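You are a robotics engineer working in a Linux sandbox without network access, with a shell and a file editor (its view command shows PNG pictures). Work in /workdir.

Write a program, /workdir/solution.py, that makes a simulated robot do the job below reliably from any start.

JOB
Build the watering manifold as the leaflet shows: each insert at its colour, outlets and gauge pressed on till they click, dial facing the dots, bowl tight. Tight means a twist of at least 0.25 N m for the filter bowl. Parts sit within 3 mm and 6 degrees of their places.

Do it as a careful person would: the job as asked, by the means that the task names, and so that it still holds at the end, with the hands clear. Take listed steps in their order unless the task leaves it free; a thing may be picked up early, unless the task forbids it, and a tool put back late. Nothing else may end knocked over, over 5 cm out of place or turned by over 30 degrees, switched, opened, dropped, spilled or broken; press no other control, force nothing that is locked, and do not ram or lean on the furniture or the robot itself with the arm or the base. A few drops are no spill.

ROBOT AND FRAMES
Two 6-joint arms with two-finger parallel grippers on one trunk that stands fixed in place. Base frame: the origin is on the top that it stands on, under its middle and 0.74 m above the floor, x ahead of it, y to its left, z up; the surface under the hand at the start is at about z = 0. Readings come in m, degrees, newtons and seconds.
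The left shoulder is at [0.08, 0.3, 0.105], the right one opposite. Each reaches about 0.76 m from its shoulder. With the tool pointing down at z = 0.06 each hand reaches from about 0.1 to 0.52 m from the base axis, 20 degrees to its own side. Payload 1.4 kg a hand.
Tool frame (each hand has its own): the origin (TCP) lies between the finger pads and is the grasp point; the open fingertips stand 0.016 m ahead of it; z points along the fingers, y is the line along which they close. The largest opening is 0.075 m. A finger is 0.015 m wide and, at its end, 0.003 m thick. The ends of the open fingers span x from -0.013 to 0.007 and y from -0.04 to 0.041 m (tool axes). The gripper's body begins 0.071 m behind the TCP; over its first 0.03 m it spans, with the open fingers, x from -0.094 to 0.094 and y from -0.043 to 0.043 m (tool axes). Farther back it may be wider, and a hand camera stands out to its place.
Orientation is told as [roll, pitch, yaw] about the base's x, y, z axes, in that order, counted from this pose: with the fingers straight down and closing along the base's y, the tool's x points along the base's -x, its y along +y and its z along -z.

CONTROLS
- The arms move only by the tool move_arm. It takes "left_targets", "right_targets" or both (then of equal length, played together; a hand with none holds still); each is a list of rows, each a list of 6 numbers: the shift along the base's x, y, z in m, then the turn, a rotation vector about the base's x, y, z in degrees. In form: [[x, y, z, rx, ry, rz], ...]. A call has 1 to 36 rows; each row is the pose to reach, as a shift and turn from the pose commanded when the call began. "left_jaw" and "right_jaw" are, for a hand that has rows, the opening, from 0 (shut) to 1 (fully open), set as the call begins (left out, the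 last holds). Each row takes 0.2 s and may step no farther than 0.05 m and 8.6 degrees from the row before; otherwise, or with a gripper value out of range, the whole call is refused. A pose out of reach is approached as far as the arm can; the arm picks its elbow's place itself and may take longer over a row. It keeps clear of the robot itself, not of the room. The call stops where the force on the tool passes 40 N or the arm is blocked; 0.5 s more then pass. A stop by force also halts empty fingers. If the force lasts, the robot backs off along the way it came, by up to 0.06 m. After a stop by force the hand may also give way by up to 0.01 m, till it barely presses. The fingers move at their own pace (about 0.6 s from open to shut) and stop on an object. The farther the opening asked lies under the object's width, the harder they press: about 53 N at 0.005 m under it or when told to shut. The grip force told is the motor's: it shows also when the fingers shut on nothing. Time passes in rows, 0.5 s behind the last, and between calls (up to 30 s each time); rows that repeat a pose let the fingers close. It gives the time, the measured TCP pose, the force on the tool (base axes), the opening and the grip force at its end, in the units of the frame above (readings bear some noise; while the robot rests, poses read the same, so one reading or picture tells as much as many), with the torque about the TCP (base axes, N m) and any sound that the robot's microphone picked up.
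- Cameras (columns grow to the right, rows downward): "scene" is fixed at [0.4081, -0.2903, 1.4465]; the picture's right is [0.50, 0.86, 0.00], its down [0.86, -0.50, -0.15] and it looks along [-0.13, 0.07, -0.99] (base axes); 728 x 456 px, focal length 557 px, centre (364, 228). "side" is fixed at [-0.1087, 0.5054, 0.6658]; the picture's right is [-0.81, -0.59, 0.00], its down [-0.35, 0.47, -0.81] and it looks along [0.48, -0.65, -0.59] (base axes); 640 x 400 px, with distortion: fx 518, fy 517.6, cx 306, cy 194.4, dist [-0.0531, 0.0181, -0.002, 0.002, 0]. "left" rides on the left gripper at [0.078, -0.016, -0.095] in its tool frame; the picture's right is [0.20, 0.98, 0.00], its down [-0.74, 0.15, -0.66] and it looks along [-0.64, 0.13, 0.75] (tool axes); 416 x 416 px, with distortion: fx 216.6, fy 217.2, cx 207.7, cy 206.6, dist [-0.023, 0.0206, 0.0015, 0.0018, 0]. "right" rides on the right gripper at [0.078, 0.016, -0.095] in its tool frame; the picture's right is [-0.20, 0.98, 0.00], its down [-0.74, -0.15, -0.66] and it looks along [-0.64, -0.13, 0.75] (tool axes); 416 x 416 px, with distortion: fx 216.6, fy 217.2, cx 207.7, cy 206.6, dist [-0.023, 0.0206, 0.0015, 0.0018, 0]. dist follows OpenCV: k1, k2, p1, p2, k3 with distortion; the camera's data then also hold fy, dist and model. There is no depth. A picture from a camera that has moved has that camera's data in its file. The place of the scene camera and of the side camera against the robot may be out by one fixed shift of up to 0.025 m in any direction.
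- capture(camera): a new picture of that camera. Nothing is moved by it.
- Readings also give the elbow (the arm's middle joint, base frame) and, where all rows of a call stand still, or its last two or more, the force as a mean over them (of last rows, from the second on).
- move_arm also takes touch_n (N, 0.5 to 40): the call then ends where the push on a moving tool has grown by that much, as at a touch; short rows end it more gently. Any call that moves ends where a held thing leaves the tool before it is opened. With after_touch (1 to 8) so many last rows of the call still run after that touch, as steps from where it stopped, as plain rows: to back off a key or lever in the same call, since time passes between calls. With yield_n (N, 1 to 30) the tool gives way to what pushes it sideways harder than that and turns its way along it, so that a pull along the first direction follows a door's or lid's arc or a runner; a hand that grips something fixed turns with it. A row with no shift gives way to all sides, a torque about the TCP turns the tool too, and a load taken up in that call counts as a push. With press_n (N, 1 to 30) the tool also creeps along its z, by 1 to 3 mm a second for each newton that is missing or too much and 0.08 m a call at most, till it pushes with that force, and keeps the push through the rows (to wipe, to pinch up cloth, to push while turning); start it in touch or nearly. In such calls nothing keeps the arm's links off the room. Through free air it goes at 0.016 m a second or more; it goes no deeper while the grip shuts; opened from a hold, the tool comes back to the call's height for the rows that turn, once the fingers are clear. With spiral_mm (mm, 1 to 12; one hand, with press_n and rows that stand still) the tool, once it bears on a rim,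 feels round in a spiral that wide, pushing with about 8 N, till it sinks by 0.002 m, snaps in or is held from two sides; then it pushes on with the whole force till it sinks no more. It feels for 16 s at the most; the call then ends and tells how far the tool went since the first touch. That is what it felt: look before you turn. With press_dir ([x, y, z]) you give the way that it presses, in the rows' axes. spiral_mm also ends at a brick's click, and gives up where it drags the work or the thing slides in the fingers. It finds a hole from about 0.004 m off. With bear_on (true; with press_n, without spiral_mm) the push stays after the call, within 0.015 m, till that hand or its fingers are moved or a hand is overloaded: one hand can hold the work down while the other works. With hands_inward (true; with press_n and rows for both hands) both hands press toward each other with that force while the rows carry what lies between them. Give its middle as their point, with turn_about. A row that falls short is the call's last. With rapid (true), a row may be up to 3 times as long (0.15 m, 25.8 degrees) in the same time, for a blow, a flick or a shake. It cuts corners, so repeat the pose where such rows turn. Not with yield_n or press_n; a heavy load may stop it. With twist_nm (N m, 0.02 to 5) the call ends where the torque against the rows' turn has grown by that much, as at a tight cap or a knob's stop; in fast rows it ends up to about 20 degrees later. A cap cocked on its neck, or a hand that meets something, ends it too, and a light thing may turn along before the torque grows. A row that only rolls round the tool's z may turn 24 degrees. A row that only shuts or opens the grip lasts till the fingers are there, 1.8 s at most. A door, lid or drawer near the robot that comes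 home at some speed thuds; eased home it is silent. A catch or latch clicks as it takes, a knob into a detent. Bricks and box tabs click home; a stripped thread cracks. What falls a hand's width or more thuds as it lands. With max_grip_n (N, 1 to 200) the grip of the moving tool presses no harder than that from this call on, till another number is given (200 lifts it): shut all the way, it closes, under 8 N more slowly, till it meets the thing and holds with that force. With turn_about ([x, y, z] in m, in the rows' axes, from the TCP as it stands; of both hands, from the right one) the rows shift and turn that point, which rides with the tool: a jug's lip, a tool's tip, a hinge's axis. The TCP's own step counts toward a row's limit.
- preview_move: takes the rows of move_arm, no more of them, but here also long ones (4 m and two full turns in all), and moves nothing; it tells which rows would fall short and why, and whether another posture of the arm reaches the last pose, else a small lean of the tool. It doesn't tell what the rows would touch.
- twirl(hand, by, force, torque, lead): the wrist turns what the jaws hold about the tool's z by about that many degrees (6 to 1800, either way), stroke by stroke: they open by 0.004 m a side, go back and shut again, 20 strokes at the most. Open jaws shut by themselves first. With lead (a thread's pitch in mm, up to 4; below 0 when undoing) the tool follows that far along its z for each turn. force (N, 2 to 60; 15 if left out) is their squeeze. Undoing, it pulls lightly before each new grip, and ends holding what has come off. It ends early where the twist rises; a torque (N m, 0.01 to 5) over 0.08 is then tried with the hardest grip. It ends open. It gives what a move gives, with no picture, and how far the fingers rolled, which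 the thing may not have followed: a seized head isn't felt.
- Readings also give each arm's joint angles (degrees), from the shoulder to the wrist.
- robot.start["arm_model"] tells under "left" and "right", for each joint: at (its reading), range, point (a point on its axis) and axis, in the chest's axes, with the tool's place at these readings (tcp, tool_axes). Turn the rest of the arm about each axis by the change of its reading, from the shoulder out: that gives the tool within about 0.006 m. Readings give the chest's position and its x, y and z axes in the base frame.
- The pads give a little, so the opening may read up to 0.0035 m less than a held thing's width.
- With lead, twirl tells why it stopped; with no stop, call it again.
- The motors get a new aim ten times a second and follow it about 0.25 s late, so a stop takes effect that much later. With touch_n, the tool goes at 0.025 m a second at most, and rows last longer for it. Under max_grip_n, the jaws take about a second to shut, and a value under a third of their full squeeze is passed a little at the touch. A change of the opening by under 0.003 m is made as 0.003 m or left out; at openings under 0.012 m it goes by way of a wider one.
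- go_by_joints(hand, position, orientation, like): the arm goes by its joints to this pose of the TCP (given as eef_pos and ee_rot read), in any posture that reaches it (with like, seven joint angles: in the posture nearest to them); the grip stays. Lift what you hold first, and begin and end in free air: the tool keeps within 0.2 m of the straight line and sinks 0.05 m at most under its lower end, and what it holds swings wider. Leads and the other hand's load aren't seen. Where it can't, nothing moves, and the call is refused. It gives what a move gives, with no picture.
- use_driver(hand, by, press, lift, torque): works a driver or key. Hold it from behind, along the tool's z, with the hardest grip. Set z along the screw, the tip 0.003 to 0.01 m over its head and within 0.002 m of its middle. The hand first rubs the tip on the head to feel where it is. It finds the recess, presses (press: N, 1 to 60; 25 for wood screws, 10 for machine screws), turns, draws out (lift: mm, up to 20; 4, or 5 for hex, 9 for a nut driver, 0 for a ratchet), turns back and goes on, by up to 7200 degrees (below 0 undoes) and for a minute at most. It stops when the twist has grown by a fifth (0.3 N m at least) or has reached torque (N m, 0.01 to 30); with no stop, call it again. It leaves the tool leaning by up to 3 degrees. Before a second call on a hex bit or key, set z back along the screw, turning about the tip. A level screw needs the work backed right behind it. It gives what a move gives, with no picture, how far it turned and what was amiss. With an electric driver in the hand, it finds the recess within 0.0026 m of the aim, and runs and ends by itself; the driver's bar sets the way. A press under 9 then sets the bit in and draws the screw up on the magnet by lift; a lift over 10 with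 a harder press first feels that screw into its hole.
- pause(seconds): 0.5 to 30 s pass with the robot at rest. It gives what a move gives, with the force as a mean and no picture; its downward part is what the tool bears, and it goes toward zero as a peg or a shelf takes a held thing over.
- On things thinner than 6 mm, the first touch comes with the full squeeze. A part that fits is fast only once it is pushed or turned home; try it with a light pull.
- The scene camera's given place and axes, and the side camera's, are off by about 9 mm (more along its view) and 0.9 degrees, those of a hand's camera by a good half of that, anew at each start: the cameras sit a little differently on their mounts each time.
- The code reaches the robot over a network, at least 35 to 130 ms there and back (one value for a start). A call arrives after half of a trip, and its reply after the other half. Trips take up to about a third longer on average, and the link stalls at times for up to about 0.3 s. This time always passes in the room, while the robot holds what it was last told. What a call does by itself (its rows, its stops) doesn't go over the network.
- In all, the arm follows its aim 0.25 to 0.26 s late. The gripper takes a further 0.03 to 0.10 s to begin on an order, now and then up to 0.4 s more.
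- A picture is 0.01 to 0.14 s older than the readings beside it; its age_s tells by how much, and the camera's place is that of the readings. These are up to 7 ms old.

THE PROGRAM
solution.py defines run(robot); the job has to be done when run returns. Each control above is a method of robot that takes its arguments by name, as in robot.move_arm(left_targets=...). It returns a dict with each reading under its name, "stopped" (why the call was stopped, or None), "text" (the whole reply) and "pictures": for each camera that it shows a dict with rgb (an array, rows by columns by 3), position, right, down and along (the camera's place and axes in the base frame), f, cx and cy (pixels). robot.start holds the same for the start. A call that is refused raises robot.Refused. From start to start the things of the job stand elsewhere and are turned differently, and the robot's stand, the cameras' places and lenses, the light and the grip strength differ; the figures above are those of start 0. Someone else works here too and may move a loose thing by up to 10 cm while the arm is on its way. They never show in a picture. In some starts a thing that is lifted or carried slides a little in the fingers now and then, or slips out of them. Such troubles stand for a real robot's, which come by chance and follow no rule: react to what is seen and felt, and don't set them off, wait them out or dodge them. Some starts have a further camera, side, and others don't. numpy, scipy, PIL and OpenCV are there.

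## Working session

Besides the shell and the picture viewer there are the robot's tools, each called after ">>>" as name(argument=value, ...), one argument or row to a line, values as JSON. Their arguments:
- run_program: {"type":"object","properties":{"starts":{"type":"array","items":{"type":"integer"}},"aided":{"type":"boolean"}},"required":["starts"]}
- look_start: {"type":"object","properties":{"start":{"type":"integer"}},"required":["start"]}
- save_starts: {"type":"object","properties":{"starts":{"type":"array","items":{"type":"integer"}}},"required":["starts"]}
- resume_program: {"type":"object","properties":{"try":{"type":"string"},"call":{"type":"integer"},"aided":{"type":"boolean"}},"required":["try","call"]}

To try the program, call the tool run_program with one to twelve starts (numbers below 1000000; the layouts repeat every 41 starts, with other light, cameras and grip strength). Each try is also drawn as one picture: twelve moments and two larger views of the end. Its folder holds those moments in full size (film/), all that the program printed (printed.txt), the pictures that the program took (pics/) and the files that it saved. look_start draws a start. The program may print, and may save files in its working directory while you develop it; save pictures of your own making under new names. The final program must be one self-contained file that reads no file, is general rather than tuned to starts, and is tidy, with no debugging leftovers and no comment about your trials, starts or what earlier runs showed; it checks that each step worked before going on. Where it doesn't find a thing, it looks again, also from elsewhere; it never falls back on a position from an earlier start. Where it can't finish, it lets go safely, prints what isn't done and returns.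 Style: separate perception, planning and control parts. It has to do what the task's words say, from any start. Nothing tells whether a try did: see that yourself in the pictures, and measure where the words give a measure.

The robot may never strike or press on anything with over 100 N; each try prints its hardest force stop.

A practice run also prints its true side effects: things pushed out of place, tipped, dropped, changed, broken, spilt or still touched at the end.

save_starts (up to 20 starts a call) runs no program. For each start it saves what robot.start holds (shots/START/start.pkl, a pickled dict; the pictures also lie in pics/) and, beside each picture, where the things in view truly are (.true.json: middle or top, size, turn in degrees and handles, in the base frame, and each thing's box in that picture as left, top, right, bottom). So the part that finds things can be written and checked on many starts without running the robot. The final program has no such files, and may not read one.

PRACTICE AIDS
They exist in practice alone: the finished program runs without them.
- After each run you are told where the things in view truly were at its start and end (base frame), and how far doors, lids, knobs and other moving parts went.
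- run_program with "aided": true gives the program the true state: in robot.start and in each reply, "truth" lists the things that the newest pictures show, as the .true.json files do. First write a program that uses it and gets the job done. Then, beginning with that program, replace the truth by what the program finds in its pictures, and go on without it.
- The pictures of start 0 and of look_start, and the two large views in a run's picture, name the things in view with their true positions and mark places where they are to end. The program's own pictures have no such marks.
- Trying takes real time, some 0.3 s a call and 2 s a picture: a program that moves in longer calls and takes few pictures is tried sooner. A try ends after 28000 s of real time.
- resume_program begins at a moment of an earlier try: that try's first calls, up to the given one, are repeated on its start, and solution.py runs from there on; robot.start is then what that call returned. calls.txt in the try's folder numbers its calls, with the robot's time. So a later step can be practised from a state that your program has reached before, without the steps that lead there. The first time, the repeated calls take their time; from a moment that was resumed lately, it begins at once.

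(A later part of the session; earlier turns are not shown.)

```bash
cd /workdir; ls; wc -l src/*.py
```

```text
__pycache__
ba.py
ba0.pkl
ba1.pkl
ba2.pkl
ba2.py
ba3.py
boards.pkl
build.py
cal.pkl
close.pkl
d2.py
dev.py
fing.pkl
fing.py
fing2.pkl
fing2.py
kin.py
km.py
lab.pkl
materials.txt
mont.py
pics
play.py
runs
shots
sol.py
solution.py
src
start0
t1.py
t2.py
t3.py
t4.py
t5.py
t6.py
t7.py
t8.py
tab.py
train.py
v
worlds.pkl
x0.py
x1.py
x2.py
xlib.py
  166 src/a_geometry.py
  188 src/b_models.py
  673 src/c_perception.py
  290 src/d_planning.py
  117 src/e_control.py
 1434 total
```

```bash
cd /workdir; cat src/a_geometry.py src/b_models.py
```

```text
"""Builds the watering manifold as its leaflet shows.

The order is the leaflet's: inserts, outlets, seal ring, filter screen, bowl, gauge.
The file has these parts: geometry, models, perception, planning, control and the job.
Lengths are in mm and angles in degrees; a pose is a 4 x 4 matrix. The world frame is the
robot's base frame with the bench top at z = 0.
"""
import functools
import itertools
from dataclasses import dataclass, field

import cv2
import numpy as np
from scipy.optimize import least_squares, linear_sum_assignment
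from scipy.spatial.transform import Rotation

cv2.setNumThreads(1)

# ======================================================================================
# Geometry
# ======================================================================================

UP = np.array([0.0, 0.0, 1.0])
RAD = np.pi / 180


def shift(x=0.0, y=0.0, z=0.0):
    pose = np.eye(4)
    pose[:3, 3] = x, y, z
    return pose


def turn(axis, angle):
    """Pose turned about the x (0), y (1) or z (2) axis."""
    i, j = (axis + 1) % 3, (axis + 2) % 3
    pose = np.eye(4)
    pose[i, i] = pose[j, j] = np.cos(angle * RAD)
    pose[j, i] = np.sin(angle * RAD)
    pose[i, j] = -pose[j, i]
    return pose


def flat(x, y, yaw, z=0.0):
    return shift(x, y, z) @ turn(2, yaw)


def inverse(pose):
    out = np.eye(4)
    out[:3, :3] = pose[:3, :3].T
    out[:3, 3] = -out[:3, :3] @ pose[:3, 3]
    return out


def place(pose, points):
    return np.asarray(points, float) @ pose[:3, :3].T + pose[:3, 3]


def nudged(pose, step, about=None):
    """The pose after a shift and a rotation vector in world axes, turning about a point."""
    about = pose[:3, 3] if about is None else about
    rotation = cv2.Rodrigues(np.asarray(step[3:], float) * RAD)[0]
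    out = np.eye(4)
    out[:3, :3] = rotation @ pose[:3, :3]
    out[:3, 3] = rotation @ (pose[:3, 3] - about) + about + step[:3]
    return out


def gap(start, end, local=(0, 0, 0)):
    """Shift of a point that rides with the pose, and rotation vector, from start to end."""
    rotation = Rotation.from_matrix(end[:3, :3] @ start[:3, :3].T).as_rotvec(degrees=True)
    return np.r_[place(end, local) - place(start, local), rotation]


def length(vector):
    return np.linalg.norm(vector, axis=-1)


def unit(vector):
    return vector / (length(vector)[..., None] + 1e-12)


def heading(vector):
    return np.arctan2(vector[1], vector[0]) / RAD


def lean(pose):
    """Angle between the pose's z axis and the vertical."""
    return np.arccos(np.clip(pose[2, 2], -1, 1)) / RAD


def wrap(angle):
    return (angle + 180) % 360 - 180


def circle(radius, z=0.0, count=32, x=0.0, y=0.0):
    angles = (np.arange(count) + 0.5) * 2 * np.pi / count
    return np.c_[x + radius * np.cos(angles), y + radius * np.sin(angles), np.full(count, float(z))]


def corners(low, high):
    return np.array(list(itertools.product(*zip(low, high))), float)


def along(points, spacing):
    """Points spread evenly along a polyline, and the line's direction at each."""
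    points = np.asarray(points, float)
    spots, directions = [], []
        count = max(1, round(length(b - a) / spacing))
        spots.append(a + np.outer((np.arange(count) + 0.5) / count, b - a))
        directions.append(np.tile(unit(b - a), (count, 1)))
    return np.vstack(spots), np.vstack(directions)


# ----- The arm. Joints: swing, three pitches, side bend, roll about the tool's z. -----

DOWN = np.diag([-1.0, 1.0, -1.0, 1.0])
ARM_BASE = {"left": np.array([60.0, 300.0, 105.0]), "right": np.array([60.0, -300.0, 105.0])}
JOINT_AXIS = (2, 1, 1, 1, 0, 2)
JOINT_AT = ((0, 0, 0), (20, 0, 0), (0, 0, 264), (-60, 0, 245), (0, 0, 74), (0, 0, 0))
TCP_AT = np.array([44.0, 0.0, 166.3])
JOINT_LOW = np.array([-148.0, -88, 2, -88, -88, -118])
JOINT_HIGH = np.array([148.0, 118, 175, 88, 88, 118])


def hand_pose(point, yaw, pitch=0.0):
    """Fingers down, turned by yaw; a positive pitch raises the hand's camera."""
    return flat(point[0], point[1], yaw, point[2]) @ DOWN @ turn(1, pitch)


def link_poses(side, joints):
    """Poses of the six links and, last, of the tool."""
    pose, poses = shift(*ARM_BASE[side]), []
    for axis, at, angle in zip(JOINT_AXIS, JOINT_AT, joints):
        step = turn(axis, angle)
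        step[:3, 3] = at
        pose = pose @ step
        poses.append(pose)
    return poses + [pose @ shift(*TCP_AT)]


def forward(side, joints):
    return link_poses(side, joints)[-1]


def solve_joints(side, tool):
    """Joint angles for one tool pose or a stack of them, with the elbow up; NaN where it is too far."""
    wrist = tool[..., :3, 3] - tool[..., :3, :3] @ TCP_AT - ARM_BASE[side]
    swing = np.arctan2(wrist[..., 1], wrist[..., 0])
    across = np.cos(swing)[..., None] * tool[..., 1, :3] - np.sin(swing)[..., None] * tool[..., 0, :3]
    outward = np.cos(swing) * tool[..., 0, 2] + np.sin(swing) * tool[..., 1, 2]
    pitch = np.arctan2(outward, tool[..., 2, 2]) % (2 * np.pi)
    bend, roll = -np.arcsin(np.clip(across[..., 2], -1, 1)), np.arctan2(across[..., 0], across[..., 1])
    upper, fore, hand = JOINT_AT[2][2], length(JOINT_AT[3]), JOINT_AT[4][2]
    out = length(wrist[..., :2]) - JOINT_AT[1][0] - hand * np.sin(pitch)
    high = wrist[..., 2] - hand * np.cos(pitch)
    cosine = (out ** 2 + high ** 2 - upper ** 2 - fore ** 2) / (2 * upper * fore)
    fold = np.arccos(np.where(np.abs(cosine) <= 1, cosine, np.nan))
    shoulder = np.arctan2(out, high) - np.arctan2(fore * np.sin(fold), upper + fore * cosine)
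    elbow = fold + np.arctan2(-JOINT_AT[3][0], JOINT_AT[3][2])
    return np.stack([swing, shoulder, elbow, pitch - shoulder - elbow, bend, roll], -1) / RAD


def joint_margin(joints):
    """Degrees left to the nearest joint's end; negative where there is no such posture."""
    return np.nan_to_num(np.minimum(joints - JOINT_LOW, JOINT_HIGH - joints).min(-1), nan=-90)


# ======================================================================================
# Models: what the things look like and how much room they take
# ======================================================================================

@dataclass
class Piece:
    """A convex piece of one material. A face has a normal and shows only from that side."""
    material: str
    points: np.ndarray
    level: float
    normal: np.ndarray = None


@dataclass
class Solid:
    """A box, or an upright cylinder, for keeping clear of."""
    pose: np.ndarray
    half: np.ndarray
    is_round: bool = False


@dataclass
class Shape:
    """Pieces stacked along z, with the foot at z = 0."""
    pieces: list = field(default_factory=list)
    solids: list = field(default_factory=list)

    def drum(self, material, radius, low, high, bevel=0.0, x=0.0):
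        rings = [(radius, low + bevel), (radius, high - bevel)]
        rings += [(radius - bevel, low), (radius - bevel, high)] if bevel else []
        points = np.vstack([circle(r, z, x=x) for r, z in rings])
        self.pieces.append(Piece(material, points, (low + high) / 2))
        half = np.array([radius, radius, (high - low) / 2])
        self.solids.append(Solid(shift(x, 0, (low + high) / 2), half, True))
        return self

    def block(self, material, low, high):
        low, high = np.array(low, float), np.array(high, float)
        self.pieces.append(Piece(material, corners(low, high), (low[2] + high[2]) / 2))
        self.solids.append(Solid(shift(*(low + high) / 2), (high - low) / 2))
        return self

    def face(self, material, points, normal=UP):
        """Paints a flat patch on the piece that was added last."""
        self.pieces.append(Piece(material, points, self.pieces[-1].level, np.array(normal, float)))
        return self

    def points(self):
        return np.vstack([piece.points for piece in self.pieces])

    def middle(self):
        return (self.points.min(0) + self.points.max(0)) / 2


# ----- The manifold. Its frame lies on the bench under the middle port; x runs from the
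# filter head along the ports, and the dots are on the -y side. -----

COLOURS = ("blue", "yellow", "red", "white", "green")
PORT_X = (-100.0, -50.0, 0.0, 50.0, 100.0)
GAUGE_X, HEAD_X = -155.0, -220.2
BOARD_LOW, BOARD_HIGH = (-299.7, -61.7, 0.0), (148.8, 44.6, 12.0)
DOT_Y, DOT_RADIUS = -33.85, 8.93
BODY_HALF, BODY_TOP, HEAD_RADIUS = 18.56, 42.0, 29.6
PORT_TOP, GAUGE_PORT_TOP, NECK_TOP = 55.0, 57.0, 59.5


def board_shape():
    top = BOARD_HIGH[2]
    shape = Shape().block("wood", BOARD_LOW, BOARD_HIGH)
    for colour, x in zip(COLOURS, PORT_X):
        shape.face(colour, circle(DOT_RADIUS, top, x=x, y=DOT_Y))
    shape.block("dark", (-254, -BODY_HALF, top), (120, BODY_HALF, BODY_TOP))
    shape.drum("dark", HEAD_RADIUS, top, BODY_TOP, x=HEAD_X)
    shape.block("brass", (-282, -10, 16), (-254, 10, 37))
    shape.drum("dark", 18.5, BODY_TOP, NECK_TOP, x=HEAD_X)
    shape.drum("brass", 11, BODY_TOP, GAUGE_PORT_TOP, x=GAUGE_X)
    for x in PORT_X:
        shape.drum("dark", 10.5, BODY_TOP, PORT_TOP, x=x)
    return shape


def insert_shape(colour):
    return Shape().drum(colour, 5.2, 0, 12, 0.7).drum(colour, 8.5, 12, 28, 0.7)


def gauge_shape():
    """The dial faces -y."""
    shape = Shape().drum("brass", 4.8, 0, 13, 0.7).drum("brass", 8.5, 13, 24)
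    dial = shift(z=45) @ turn(0, 90)
    shape.pieces.append(Piece("steel", place(dial, np.vstack([circle(22, -10), circle(22, 10)])), 45))
    shape.solids.append(Solid(dial, np.array([22.0, 22, 10]), True))
    return shape.face("white", place(dial, circle(20, 10)), (0, -1, 0))


def leaflet_shape():
    """A sheet that leans back from its lower edge, which runs along x."""
    sheet = turn(0, LEAFLET_SLOPE)
    points = place(sheet, corners((-LEAFLET_HALF, 0, 0), (LEAFLET_HALF, LEAFLET_TALL, 0)))
    solid = Solid(sheet @ shift(0, LEAFLET_TALL / 2, -40), np.array([LEAFLET_HALF, LEAFLET_TALL / 2, 40]))
    return Shape([Piece("white", points, 0)], [solid])


def case_shape():
    shape = Shape().block("paint", (-172, -77, 0), (172, 77, 115))
    shape.solids.append(Solid(shift(z=130), np.array([60.0, 10, 15])))
    return shape


LEAFLET_HALF, LEAFLET_TALL, LEAFLET_SLOPE = 210.0, 300.0, 60.0
BOARD = board_shape()
SHAPES = {
    "board": BOARD,
    **{colour: insert_shape(colour) for colour in COLOURS},
    "outlet": Shape().drum("glass", 14.5, 0, 34).drum("dark", 15, 34, 37.5, 0.5)
                     .drum("dark", 3.6, 37.5, 53, 1),
    "ring": Shape().drum("red", 28, 0, 6).face("hollow", circle(20, 6)),
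    "screen": Shape().drum("orange", 12, 0, 20).drum("mesh", 11.7, 20, 50).drum("orange", 12, 50, 70),
    "bowl": Shape().drum("blue", 25.5, 0, 20).face("shade", circle(19.5), -UP)
                   .drum("blue", 24.5, 20, 77, 2),
    "gauge": gauge_shape(),
    "rest": Shape().drum("wood", 23, 0, 8).drum("wood", 16, 8, 11),
    "strip": Shape().block("wood", (-110, -20, 0), (110, 20, 18)),
    "holder": Shape().block("wood", (-25, -25, 0), (25, 25, 22)),
    "case": case_shape(),
    "leaflet": leaflet_shape(),
    "hose": Shape().drum("dark", 107, 0, 63).face("hollow", circle(80, 32)),
}

STRIP_HOLES, STRIP_FLOOR, HOLDER_FLOOR, RING_REST = (-84, -42, 0, 42, 84), 6.0, 9.0, 8.0
MAST_X = -50.0
PARTS = {**dict.fromkeys(COLOURS, 1), "outlet": 5, "ring": 1, "screen": 1, "bowl": 1, "gauge": 1}


@dataclass(eq=False)
class Thing:
    kind: str
    pose: np.ndarray
    sunk: bool = False          # its stem is in a hole
    mounted: bool = False

    @property
    def shape(self):
        """What can be seen of it."""
        return Shape(SHAPES[self.kind].pieces[1:], SHAPES[self.kind].solids) if self.sunk else SHAPES[self.kind]

    @property
    def middle(self):
        return place(self.pose, SHAPES[self.kind].middle)

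    @property
    def points(self):
        return place(self.pose, SHAPES[self.kind].points)

    @property
    def solids(self):
        return [Solid(self.pose @ solid.pose, solid.half, solid.is_round) for solid in self.shape.solids]


def lying(kind, x, y, yaw, z=0.0, flip=False):
    """A part on its side, with its middle over (x, y) and its top end toward yaw; a gauge dial up, or flipped."""
    shape = SHAPES[kind]
    rise = shape.points[:, 1].max()
    return flat(x, y, yaw, z + rise) @ turn(1, 90) @ turn(2, 90 if flip else -90) @ shift(z=-shape.middle[2])


# ----- A finger, in the tool frame; its thickness counts outward from the pad. -----

FINGER_TIP, FINGER_FRONT = 16.0, 5.0
FINGER_Z = np.array([16, 14, 10, 0, -10, -20, -30, -40, -47, -62])
FINGER_THICK = np.array([2.6, 3.0, 3.7, 5.49, 7.21, 11.22, 15.44, 19.62, 22.5, 23.0])
FINGER_BACK = np.array([-4.0, -6.4, -11.1, -21.88, -30.59, -39.42, -48.21, -57.0, -75.0, -94.0])
FULL_OPENING = 75.0


def pad_recess(z):
    return -0.54 + 0.06 * (FINGER_TIP - z)


def finger_points(sign, opening, rows):
    """Corners of the stretch of one finger between the given rows of its profile."""
    z, back, thick = FINGER_Z[rows], FINGER_BACK[rows], FINGER_THICK[rows]
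    points = np.vstack([np.c_[x + 0 * z, y, z] for x in (FINGER_FRONT, back) for y in (pad_recess(z), thick)])
    points[:, 1] = sign * (points[:, 1] + opening / 2)
    return points
```

```bash
cd /workdir; sed -n 1,360p src/c_perception.py | cut -c1-170
```

```text
# ======================================================================================
# Perception
# ======================================================================================

# A colour is told by log(R/G), log(B/G) and log brightness, each against the bench top.
# For each material: its share of a picture, then mean, spread and correlations (12, 13, 23).
MATERIALS = {
#MAT
}
COLOUR_LOW, COLOUR_STEP, COLOUR_CELLS = np.array([-1.2, -1.7, -2.2]), np.array([0.025, 0.025, 0.1]), (128, 128, 36)


def evidence_tables():
    """For each material and colour cell: the log odds that a pixel shows that material."""
    cells = np.stack(np.meshgrid(*map(np.arange, COLOUR_CELLS), indexing="ij"), -1).reshape(-1, 3)
    colours = (COLOUR_LOW + (cells + 0.5) * COLOUR_STEP).astype(np.float32)
    density, anything = {}, 1e-3
    for name, (share, mean, spread, (ab, ac, bc)) in MATERIALS.items():
        root = np.linalg.cholesky(np.array([[1, ab, ac], [ab, 1, bc], [ac, bc, 1]]) * np.outer(spread, spread))
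        squared = (((colours - mean) @ np.linalg.inv(root).T) ** 2).sum(1)
        density[name] = (0.07 / np.linalg.det(root) * (1 + squared / 8) ** -5.5).astype(np.float32)
        anything = anything + share * density[name]
    return {name: np.clip(np.log(value / anything + 1e-9), -3, 3).astype(np.float32)
            for name, value in density.items()}


EVIDENCE = evidence_tables()


def told_camera(picture):
    """The camera's pose as the robot tells it."""
    pose = shift(*np.array(picture["position"]) * 1000)
    u, _, v = np.linalg.svd(np.array([picture["right"], picture["down"], picture["along"]]).T)
    pose[:3, :3] = u @ v
    return pose


def sample(image, pixels, border=None):
    pixels = np.asarray(pixels, np.float32)
    grid = pixels if pixels.ndim == 3 else pixels[None]
    mode = cv2.BORDER_REPLICATE if border is None else cv2.BORDER_CONSTANT
    values = cv2.remap(image, grid[..., 0], grid[..., 1], cv2.INTER_LINEAR, borderMode=mode, borderValue=border or 0)
    return values if pixels.ndim == 3 else values[0]


def fill_hull(image, pixels, value):
    hull = cv2.convexHull(np.round(np.clip(pixels, -3000, 3000) * 16).astype(np.int32))
    cv2.fillConvexPoly(image, hull, value, shift=4)


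class View:
    """An undistorted picture, its camera's pose, and a mask of the pixels that are in the open."""

    def __init__(self, picture, pose):
        self.focal = np.array([picture["f"], picture.get("fy", picture["f"])])
        self.centre = np.array([picture["cx"], picture["cy"]])
        self.rgb = np.asarray(picture["rgb"], np.float32)
        self.size = self.rgb.shape[1::-1]
        if np.any(picture.get("dist", 0)):
            lens = np.array([[self.focal[0], 0, self.centre[0]], [0, self.focal[1], self.centre[1]], [0, 0, 1]])
            maps = cv2.initUndistortRectifyMap(lens, np.array(picture["dist"], float), None, lens,
                                               self.size, cv2.CV_32FC1)
            self.rgb = np.maximum(cv2.remap(self.rgb, *maps, cv2.INTER_CUBIC, borderMode=cv2.BORDER_REPLICATE), 0)
        self.pose = pose
        self.open = np.ones(self.rgb.shape[:2], np.float32)
        self.cells = None

    @property
    def eye(self):
        return self.pose[:3, 3]

    def project(self, points):
        local = (np.asarray(points) - self.eye) @ self.pose[:3, :3]
        return local[..., :2] / np.maximum(local[..., 2:], 5) * self.focal + self.centre

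    def on_plane(self, pixels, z):
        pixels = np.asarray(pixels, float)
        rays = np.c_[(pixels - self.centre) / self.focal, np.ones(len(pixels))] @ self.pose[:3, :3].T
        return self.eye + rays * ((z - self.eye[2]) / np.minimum(rays[:, 2], -0.02))[:, None]

    def in_front(self, points):
        return (np.atleast_2d(points) - self.eye) @ self.pose[:3, 2] > 20

    def sees(self, points):
        return (sample(self.open, self.project(np.atleast_2d(points)), 0) > 0.99) & self.in_front(points)

    def hide(self, points, margin=2):
        """Marks the outline of a convex thing as not in the open."""
        pixels = self.project(points)
        fill_hull(self.open, (pixels[:, None] + circle(margin, count=8)[:, :2]).reshape(-1, 2), 0)

    def colours(self):
        """Colour features, with the most common greenish colour of the picture as the bench's."""
        logs = np.log(cv2.GaussianBlur(self.rgb, (0, 0), 0.6) + 12)
        features = np.dstack([logs[..., 0] - logs[..., 1], logs[..., 2] - logs[..., 1], logs.mean(2)])
        rows, columns = np.nonzero(self.open[::4, ::4])
        ground = self.on_plane(np.c_[columns, rows] * 4, 0)
        some = features[::4, ::4][rows, columns]
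        greenish = (some[:, 0] > -0.35) & (some[:, 0] < 0.06) & (some[:, 0] + some[:, 1] < -0.08) & (some[:, 2] > 4.2)
        on_bench = greenish & (length((ground[:, :2] - (330, -200)) / (270, 500)) < 1)
        some = some[on_bench if on_bench.sum() > 100 else greenish if greenish.any() else slice(None)]
        bench = np.median(some, axis=0)
        for reach in (0.12, 0.08):
            near = length((some - bench) / (1, 1, 5)) < reach
            bench = np.median(some[near], axis=0) if near.any() else bench
        return features - bench

    def evidence(self, material):
        if self.cells is None:
            cells = np.clip((self.colours() - COLOUR_LOW) / COLOUR_STEP, 0, np.subtract(COLOUR_CELLS, 1))
            self.cells = np.ravel_multi_index(cells.astype(int).transpose(2, 0, 1), COLOUR_CELLS)
        return EVIDENCE[material][self.cells]


def visible_pieces(shape, pose, eye):
    """The pieces that face the eye, the farthest first."""
    eye = place(inverse(pose), eye)
    pieces = [p for p in shape.pieces if p.normal is None or (eye - p.points[0]) @ p.normal > 0]
    return sorted(pieces, key=lambda piece: -abs(piece.level - eye[2]))


# ----- Coarse search: slide a drawing of the thing over the colour evidence. -----

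def match(view, shape, poses, reach, cell, ranked=True):
    """Slides each pose along the bench by up to reach; gives (score, pose) pairs, if ranked the best first.

    The picture and the drawing are both cast onto a level plane through the thing. The score
    is the evidence summed over the drawing, in mm2, less the like colour just around it.
    """
    middle = place(poses[0], shape.middle)

    def cast(points):
        rays = points - view.eye
        return (view.eye + rays * ((middle[2] - view.eye[2]) / np.minimum(rays[:, 2:], -8)) - middle)[:, :2] / cell

    half = int(min(max(np.abs(cast(place(pose, shape.points))).max() for pose in poses), 150)) + 4
    slide = int(np.ceil(reach / cell))
    steps = np.arange(-half - slide, half + slide + 1) * cell
    pixels = view.project(middle + np.dstack([*np.meshgrid(steps, steps), np.zeros((len(steps),) * 2)]))
    materials = sorted({piece.material for piece in shape.pieces} & set(MATERIALS))
    layers = [sample(view.evidence(material) * view.open, pixels, 0) for material in materials]
    alike = np.maximum(np.max(layers, axis=0), 0)
    results = []
    for pose in poses:
        drawing = np.zeros((2 * half + 1,) * 2, np.uint8)
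        for piece in visible_pieces(shape, pose, view.eye):
            label = materials.index(piece.material) + 1 if piece.material in materials else 255
            fill_hull(drawing, cast(place(pose, piece.points)) + half, label)
        body = (drawing > 0).astype(np.uint8)
        rim = cv2.dilate(body, np.ones((7, 7), np.uint8)) - cv2.dilate(body, np.ones((3, 3), np.uint8))
        score = -0.7 * cv2.matchTemplate(alike, rim.astype(np.float32), cv2.TM_CCORR)
        for label, layer in enumerate(layers, 1):
            score += cv2.matchTemplate(layer, (drawing == label).astype(np.float32), cv2.TM_CCORR)
        _, best, _, (column, row) = cv2.minMaxLoc(score)
        results.append((best * cell ** 2, shift((column - slide) * cell, (row - slide) * cell) @ pose))
    return sorted(results, key=lambda result: -result[0]) if ranked else results


def agreement(view, shape, pose):
    """Mean evidence over the thing's drawing (-3 to 3), and the share of it that is in the open."""
    drawing, pieces = draw(view, shape, pose)
    total = count = 0.0
    for label, piece in enumerate(pieces, 1):
        if piece.material in MATERIALS:
            weights = view.open[drawing == label]
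            total += view.evidence(piece.material)[drawing == label] @ weights
            count += weights.sum()
    whole = cv2.contourArea(cv2.convexHull(view.project(place(pose, shape.points)).astype(np.float32)))
    return total / max(count, 1), view.open[drawing > 0].sum() / max(whole, 1)


def draw(view, shape, pose):
    pieces = visible_pieces(shape, pose, view.eye)
    drawing = np.zeros(view.open.shape, np.uint8)
    for label, piece in enumerate(pieces, 1):
        fill_hull(drawing, view.project(place(pose, piece.points)), label)
    return drawing, pieces


# ----- Fine fit: pull a model's edges onto the picture's edges. -----

@dataclass
class Edges:
    """Points of a model, the picture's normal at each, and how far off the picture's edge lies."""
    points: np.ndarray
    normals: np.ndarray
    offsets: np.ndarray
    weights: np.ndarray


def scan_lines(view, points, normals, reach):
    steps = np.arange(-reach - 1.5, reach + 1.6, 0.5)
    return steps[2:-2], view.project(points)[:, None] + steps[:, None] * normals[:, None]


def strongest(points, normals, steps, strength, reach, gate=1.0):
    """Picks the strongest step near the middle of each scan line, to a fraction of a pixel."""
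    rows = np.arange(len(points))
    peaks = (strength[:, 1:-1] >= strength[:, :-2]) & (strength[:, 1:-1] >= strength[:, 2:])
    merit = (strength * gate * np.exp(-0.5 * (steps / reach) ** 2))[:, 1:-1] * peaks
    best = merit.argmax(1) + 1
    before, peak, after = (strength[rows, best + k] for k in (-1, 0, 1))
    offsets = steps[best] + 0.25 * np.clip((before - after) / np.minimum(before - 2 * peak + after, -1e-6), -2, 2)
    return Edges(points, normals, offsets, np.clip((merit[rows, best - 1] - 6) / 30, 0, 1))


def marked_edges(view, points, tangents, outward, contrast, reach):
    """Finds edges whose change of colour, going outward, is known."""
    pixels = view.project(points)
    normals = unit((view.project(points + 0.1 * tangents) - pixels)[:, ::-1] * (1, -1))
    across = ((view.project(points + outward) - pixels) * normals).sum(1)
    normals *= np.sign(across)[:, None]
    steps, lines = scan_lines(view, points, normals, reach)
    signal = (sample(view.rgb, lines) * unit(contrast)[:, None]).sum(2)
    edges = strongest(points, normals, steps, signal[:, 4:] - signal[:, :-4], reach)
    edges.weights *= (sample(view.open, pixels, 0) > 0.99) & (np.abs(across) > 0.3)
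    return edges


def shape_edges(view, shape, pose, reach):
    """Finds the outlines between the thing's materials and around it."""
    drawing, pieces = draw(view, shape, pose)
    names = np.array([""] + [piece.material for piece in pieces])
    limit = np.subtract(view.size, 1)
    found = []
    for piece in (p for p in pieces if p.material in MATERIALS or p.material == "hollow"):
        world = place(pose, piece.points)
        pixels = view.project(world)
        loop = cv2.convexHull(pixels.astype(np.float32), returnPoints=False)[:, 0]
        loop = np.r_[loop, loop[0]]
        run = np.r_[0, np.cumsum(length(np.diff(pixels[loop], axis=0)))]
        if not 6 < run[-1] < 3000:
            continue
        spots = np.arange(0.7, run[-1], max(2.0, run[-1] / 120))
        points = np.stack([np.interp(spots, run, world[loop, k]) for k in range(3)], 1)
        index = np.searchsorted(run, spots)
        normals = unit(pixels[loop[index]] - pixels[loop[index - 1]])[:, ::-1] * (1, -1)
        pixels = view.project(points)
        inner, outer = (names[drawing[tuple(np.clip(np.round(pixels + side * normals), 0, limit).astype(int).T[::-1])]]
                        for side in (-1.2, 2.0))
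        keep = (inner == piece.material) & (outer != piece.material)
        keep &= sample(view.open, pixels + 2 * normals, 0) * sample(view.open, pixels - 2 * normals, 0) > 0.99
        material = piece.material
        if material == "hollow":
            material, normals = shape.pieces[0].material, -normals
        if keep.any():
            steps, lines = scan_lines(view, points[keep], normals[keep], reach + 0.5)
            colours, evidence = sample(view.rgb, lines), sample(view.evidence(material), lines)
            inward = np.pad(evidence, ((0, 0), (2, 2)), "edge")
            gate = np.clip((inward[:, :-8] - inward[:, 8:]) / 2, 0, 1)
            found.append(strongest(points[keep], normals[keep], steps,
                                   length(colours[:, 4:] - colours[:, :-4]), reach, gate))
    if not found:
        return Edges(np.zeros((0, 3)), np.zeros((0, 2)), np.zeros(0), np.zeros(0))
    return Edges(*(np.concatenate([getattr(e, name) for e in found]) for name in Edges.__annotations__))


def spread(shifts, turns, axes=np.eye(4)):
    """Information matrix of a pose that is known within these deviations along the given axes."""
    both = np.kron(np.eye(2), axes[:3, :3])
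    return both @ np.diag(1.0 / np.r_[np.broadcast_to(shifts, 3), np.broadcast_to(turns, 3)] ** 2) @ both.T


@dataclass
class Fit:
    pose: np.ndarray
    support: float
    information: np.ndarray


def fit_pose(views, find_edges, pose, prior, pivot, reaches=(3, 2.5, 2, 2), expected=None):
    """Robust least squares on the edges that find_edges(view, pose, reach) gives.

    The prior is the information about the expected pose, at the pivot (in the thing's frame).
    The support is the number of edge points that lie on the model at the end.
    """
    expected = pose if expected is None else expected
    for reach in reaches:
        about = place(pose, pivot)
        rows, offsets, weights = [], [], []
        for view in views:
            edges = find_edges(view, pose, reach)
            local = (edges.points - view.eye) @ view.pose[:3, :3]
            scaled = edges.normals * view.focal / local[:, 2:]
            push = np.c_[scaled, -(scaled * local[:, :2]).sum(1) / local[:, 2]] @ view.pose[:3, :3].T
            rows.append(np.c_[push, np.cross(edges.points - about, push) * RAD])
            offsets.append(edges.offsets)
            weights.append(edges.weights)
        rows, offsets, weights = np.vstack(rows), np.concatenate(offsets), np.concatenate(weights)
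        step, pull = np.zeros(6), prior @ gap(pose, expected, pivot)
        for width in (reach / 2, reach / 3, reach / 4, reach / 4):
            robust = weights / (1 + ((offsets - rows @ step) / width) ** 2) / EDGE_NOISE ** 2
            information = rows.T @ (rows * robust[:, None])
            step = np.linalg.solve(information + prior, rows.T @ (robust * offsets) + pull)
        pose = nudged(pose, step, about)
    return Fit(pose, float(((np.abs(offsets - rows @ step) < 0.8) & (weights > 0.1)).sum()), information)


EDGE_NOISE = 0.8


def fit_shape(views, shape, pose, prior, **options):
    return fit_pose(views, lambda view, now, reach: shape_edges(view, shape, now, reach),
                    pose, prior, shape.middle, **options)


# ----- The board as the landmark for all cameras. -----

def board_marks():
    """Edge points with outward direction, colour change and the range of facing that shows them."""
    dots = ((50, 90, 170), (215, 175, 40), (200, 50, 50), (215, 205, 195), (60, 135, 60))
    wood, top, marks = np.array([190, 135, 85]), BOARD_HIGH[2], []

    def add(points, outward, contrast, facing=(-1, 1)):
        marks.append(np.c_[points, np.broadcast_to(outward, points.shape),
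                           np.tile(np.r_[contrast, facing], (len(points), 1))])

    def add_circle(x, y, z, radius, count, *more):
        add(circle(radius, z, count, x, y), circle(1, 0, count), *more)

    for x, dot in zip(PORT_X, dots):
        add_circle(x, DOT_Y, top, DOT_RADIUS, 24, wood - dot)
        add_circle(x, 0, 54.47, 5.77, 16, (1, 1, 1))
    add_circle(GAUGE_X, 0, 56.65, 5.24, 16, (1, 1, 0))
    add_circle(GAUGE_X, 0, 56.65, 10.79, 24, (-1, -0.8, 0.5), (-1, 0))
    add_circle(HEAD_X, 0, 59.23, 13.3, 32, (1, 1, 1), (0, 1))
    foot = circle(HEAD_RADIUS, top, 48, HEAD_X)
    foot = foot[np.abs(foot[:, 1]) > 23]
    add(foot, unit(foot - (HEAD_X, 0, top)), (1, 0.5, 0), (0.1, 1))
    (x0, y0, _), (x1, y1, _) = BOARD_LOW, BOARD_HIGH
    for a, b, outward in (((x0, y0), (x1, y0), (0, -1, 0)), ((x0, y1), (x1, y1), (0, 1, 0)),
                          ((x0, y0), (x0, y1), (-1, 0, 0)), ((x1, y0), (x1, y1), (1, 0, 0))):
        add(along([(*a, top), (*b, top)], 7)[0], outward, (-1, 1, 0.3), (-1, 0.02))
        add(along([(*a, 0), (*b, 0)], 14)[0], outward, (-1, 1, 0.3), (0.1, 1))
    for side in (-1, 1):
        add(along([(-185, side * BODY_HALF, top), (115, side * BODY_HALF, top)], 7)[0],
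            (0, side, 0), (1, 0.5, 0), (0.1, 1))
    return np.vstack(marks)


BOARD_MARKS = board_marks()


def board_edges(view, pose, reach):
    points, outward, contrast, facing = np.split(BOARD_MARKS, (3, 6, 9), axis=1)
    eye = place(inverse(pose), view.eye)
    sight = unit(eye - points)
    turned = (outward * sight).sum(1)
    shown = (turned > facing[:, 0]) & (turned < facing[:, 1])
    for z in (18, 26, 34, BODY_TOP, PORT_TOP):
        x, y, _ = (points + sight * ((z - points[:, 2]) / sight[:, 2])[:, None]).T
        behind = (np.abs(y) < (BODY_HALF + 1.5 if z <= BODY_TOP else 12)) & (x > -285) & (x < 122)
        behind |= np.hypot(x - HEAD_X, y) < (HEAD_RADIUS + 2 if z <= BODY_TOP else 20)
        shown &= ~behind | (points[:, 2] > 20) | (facing[:, 0] > 0) & (points[:, 2] > 5)
    world = place(pose, points)
    shown &= view.sees(world)
    shown[0] |= not shown.any()
    outward = outward[shown] @ pose[:3, :3].T
```

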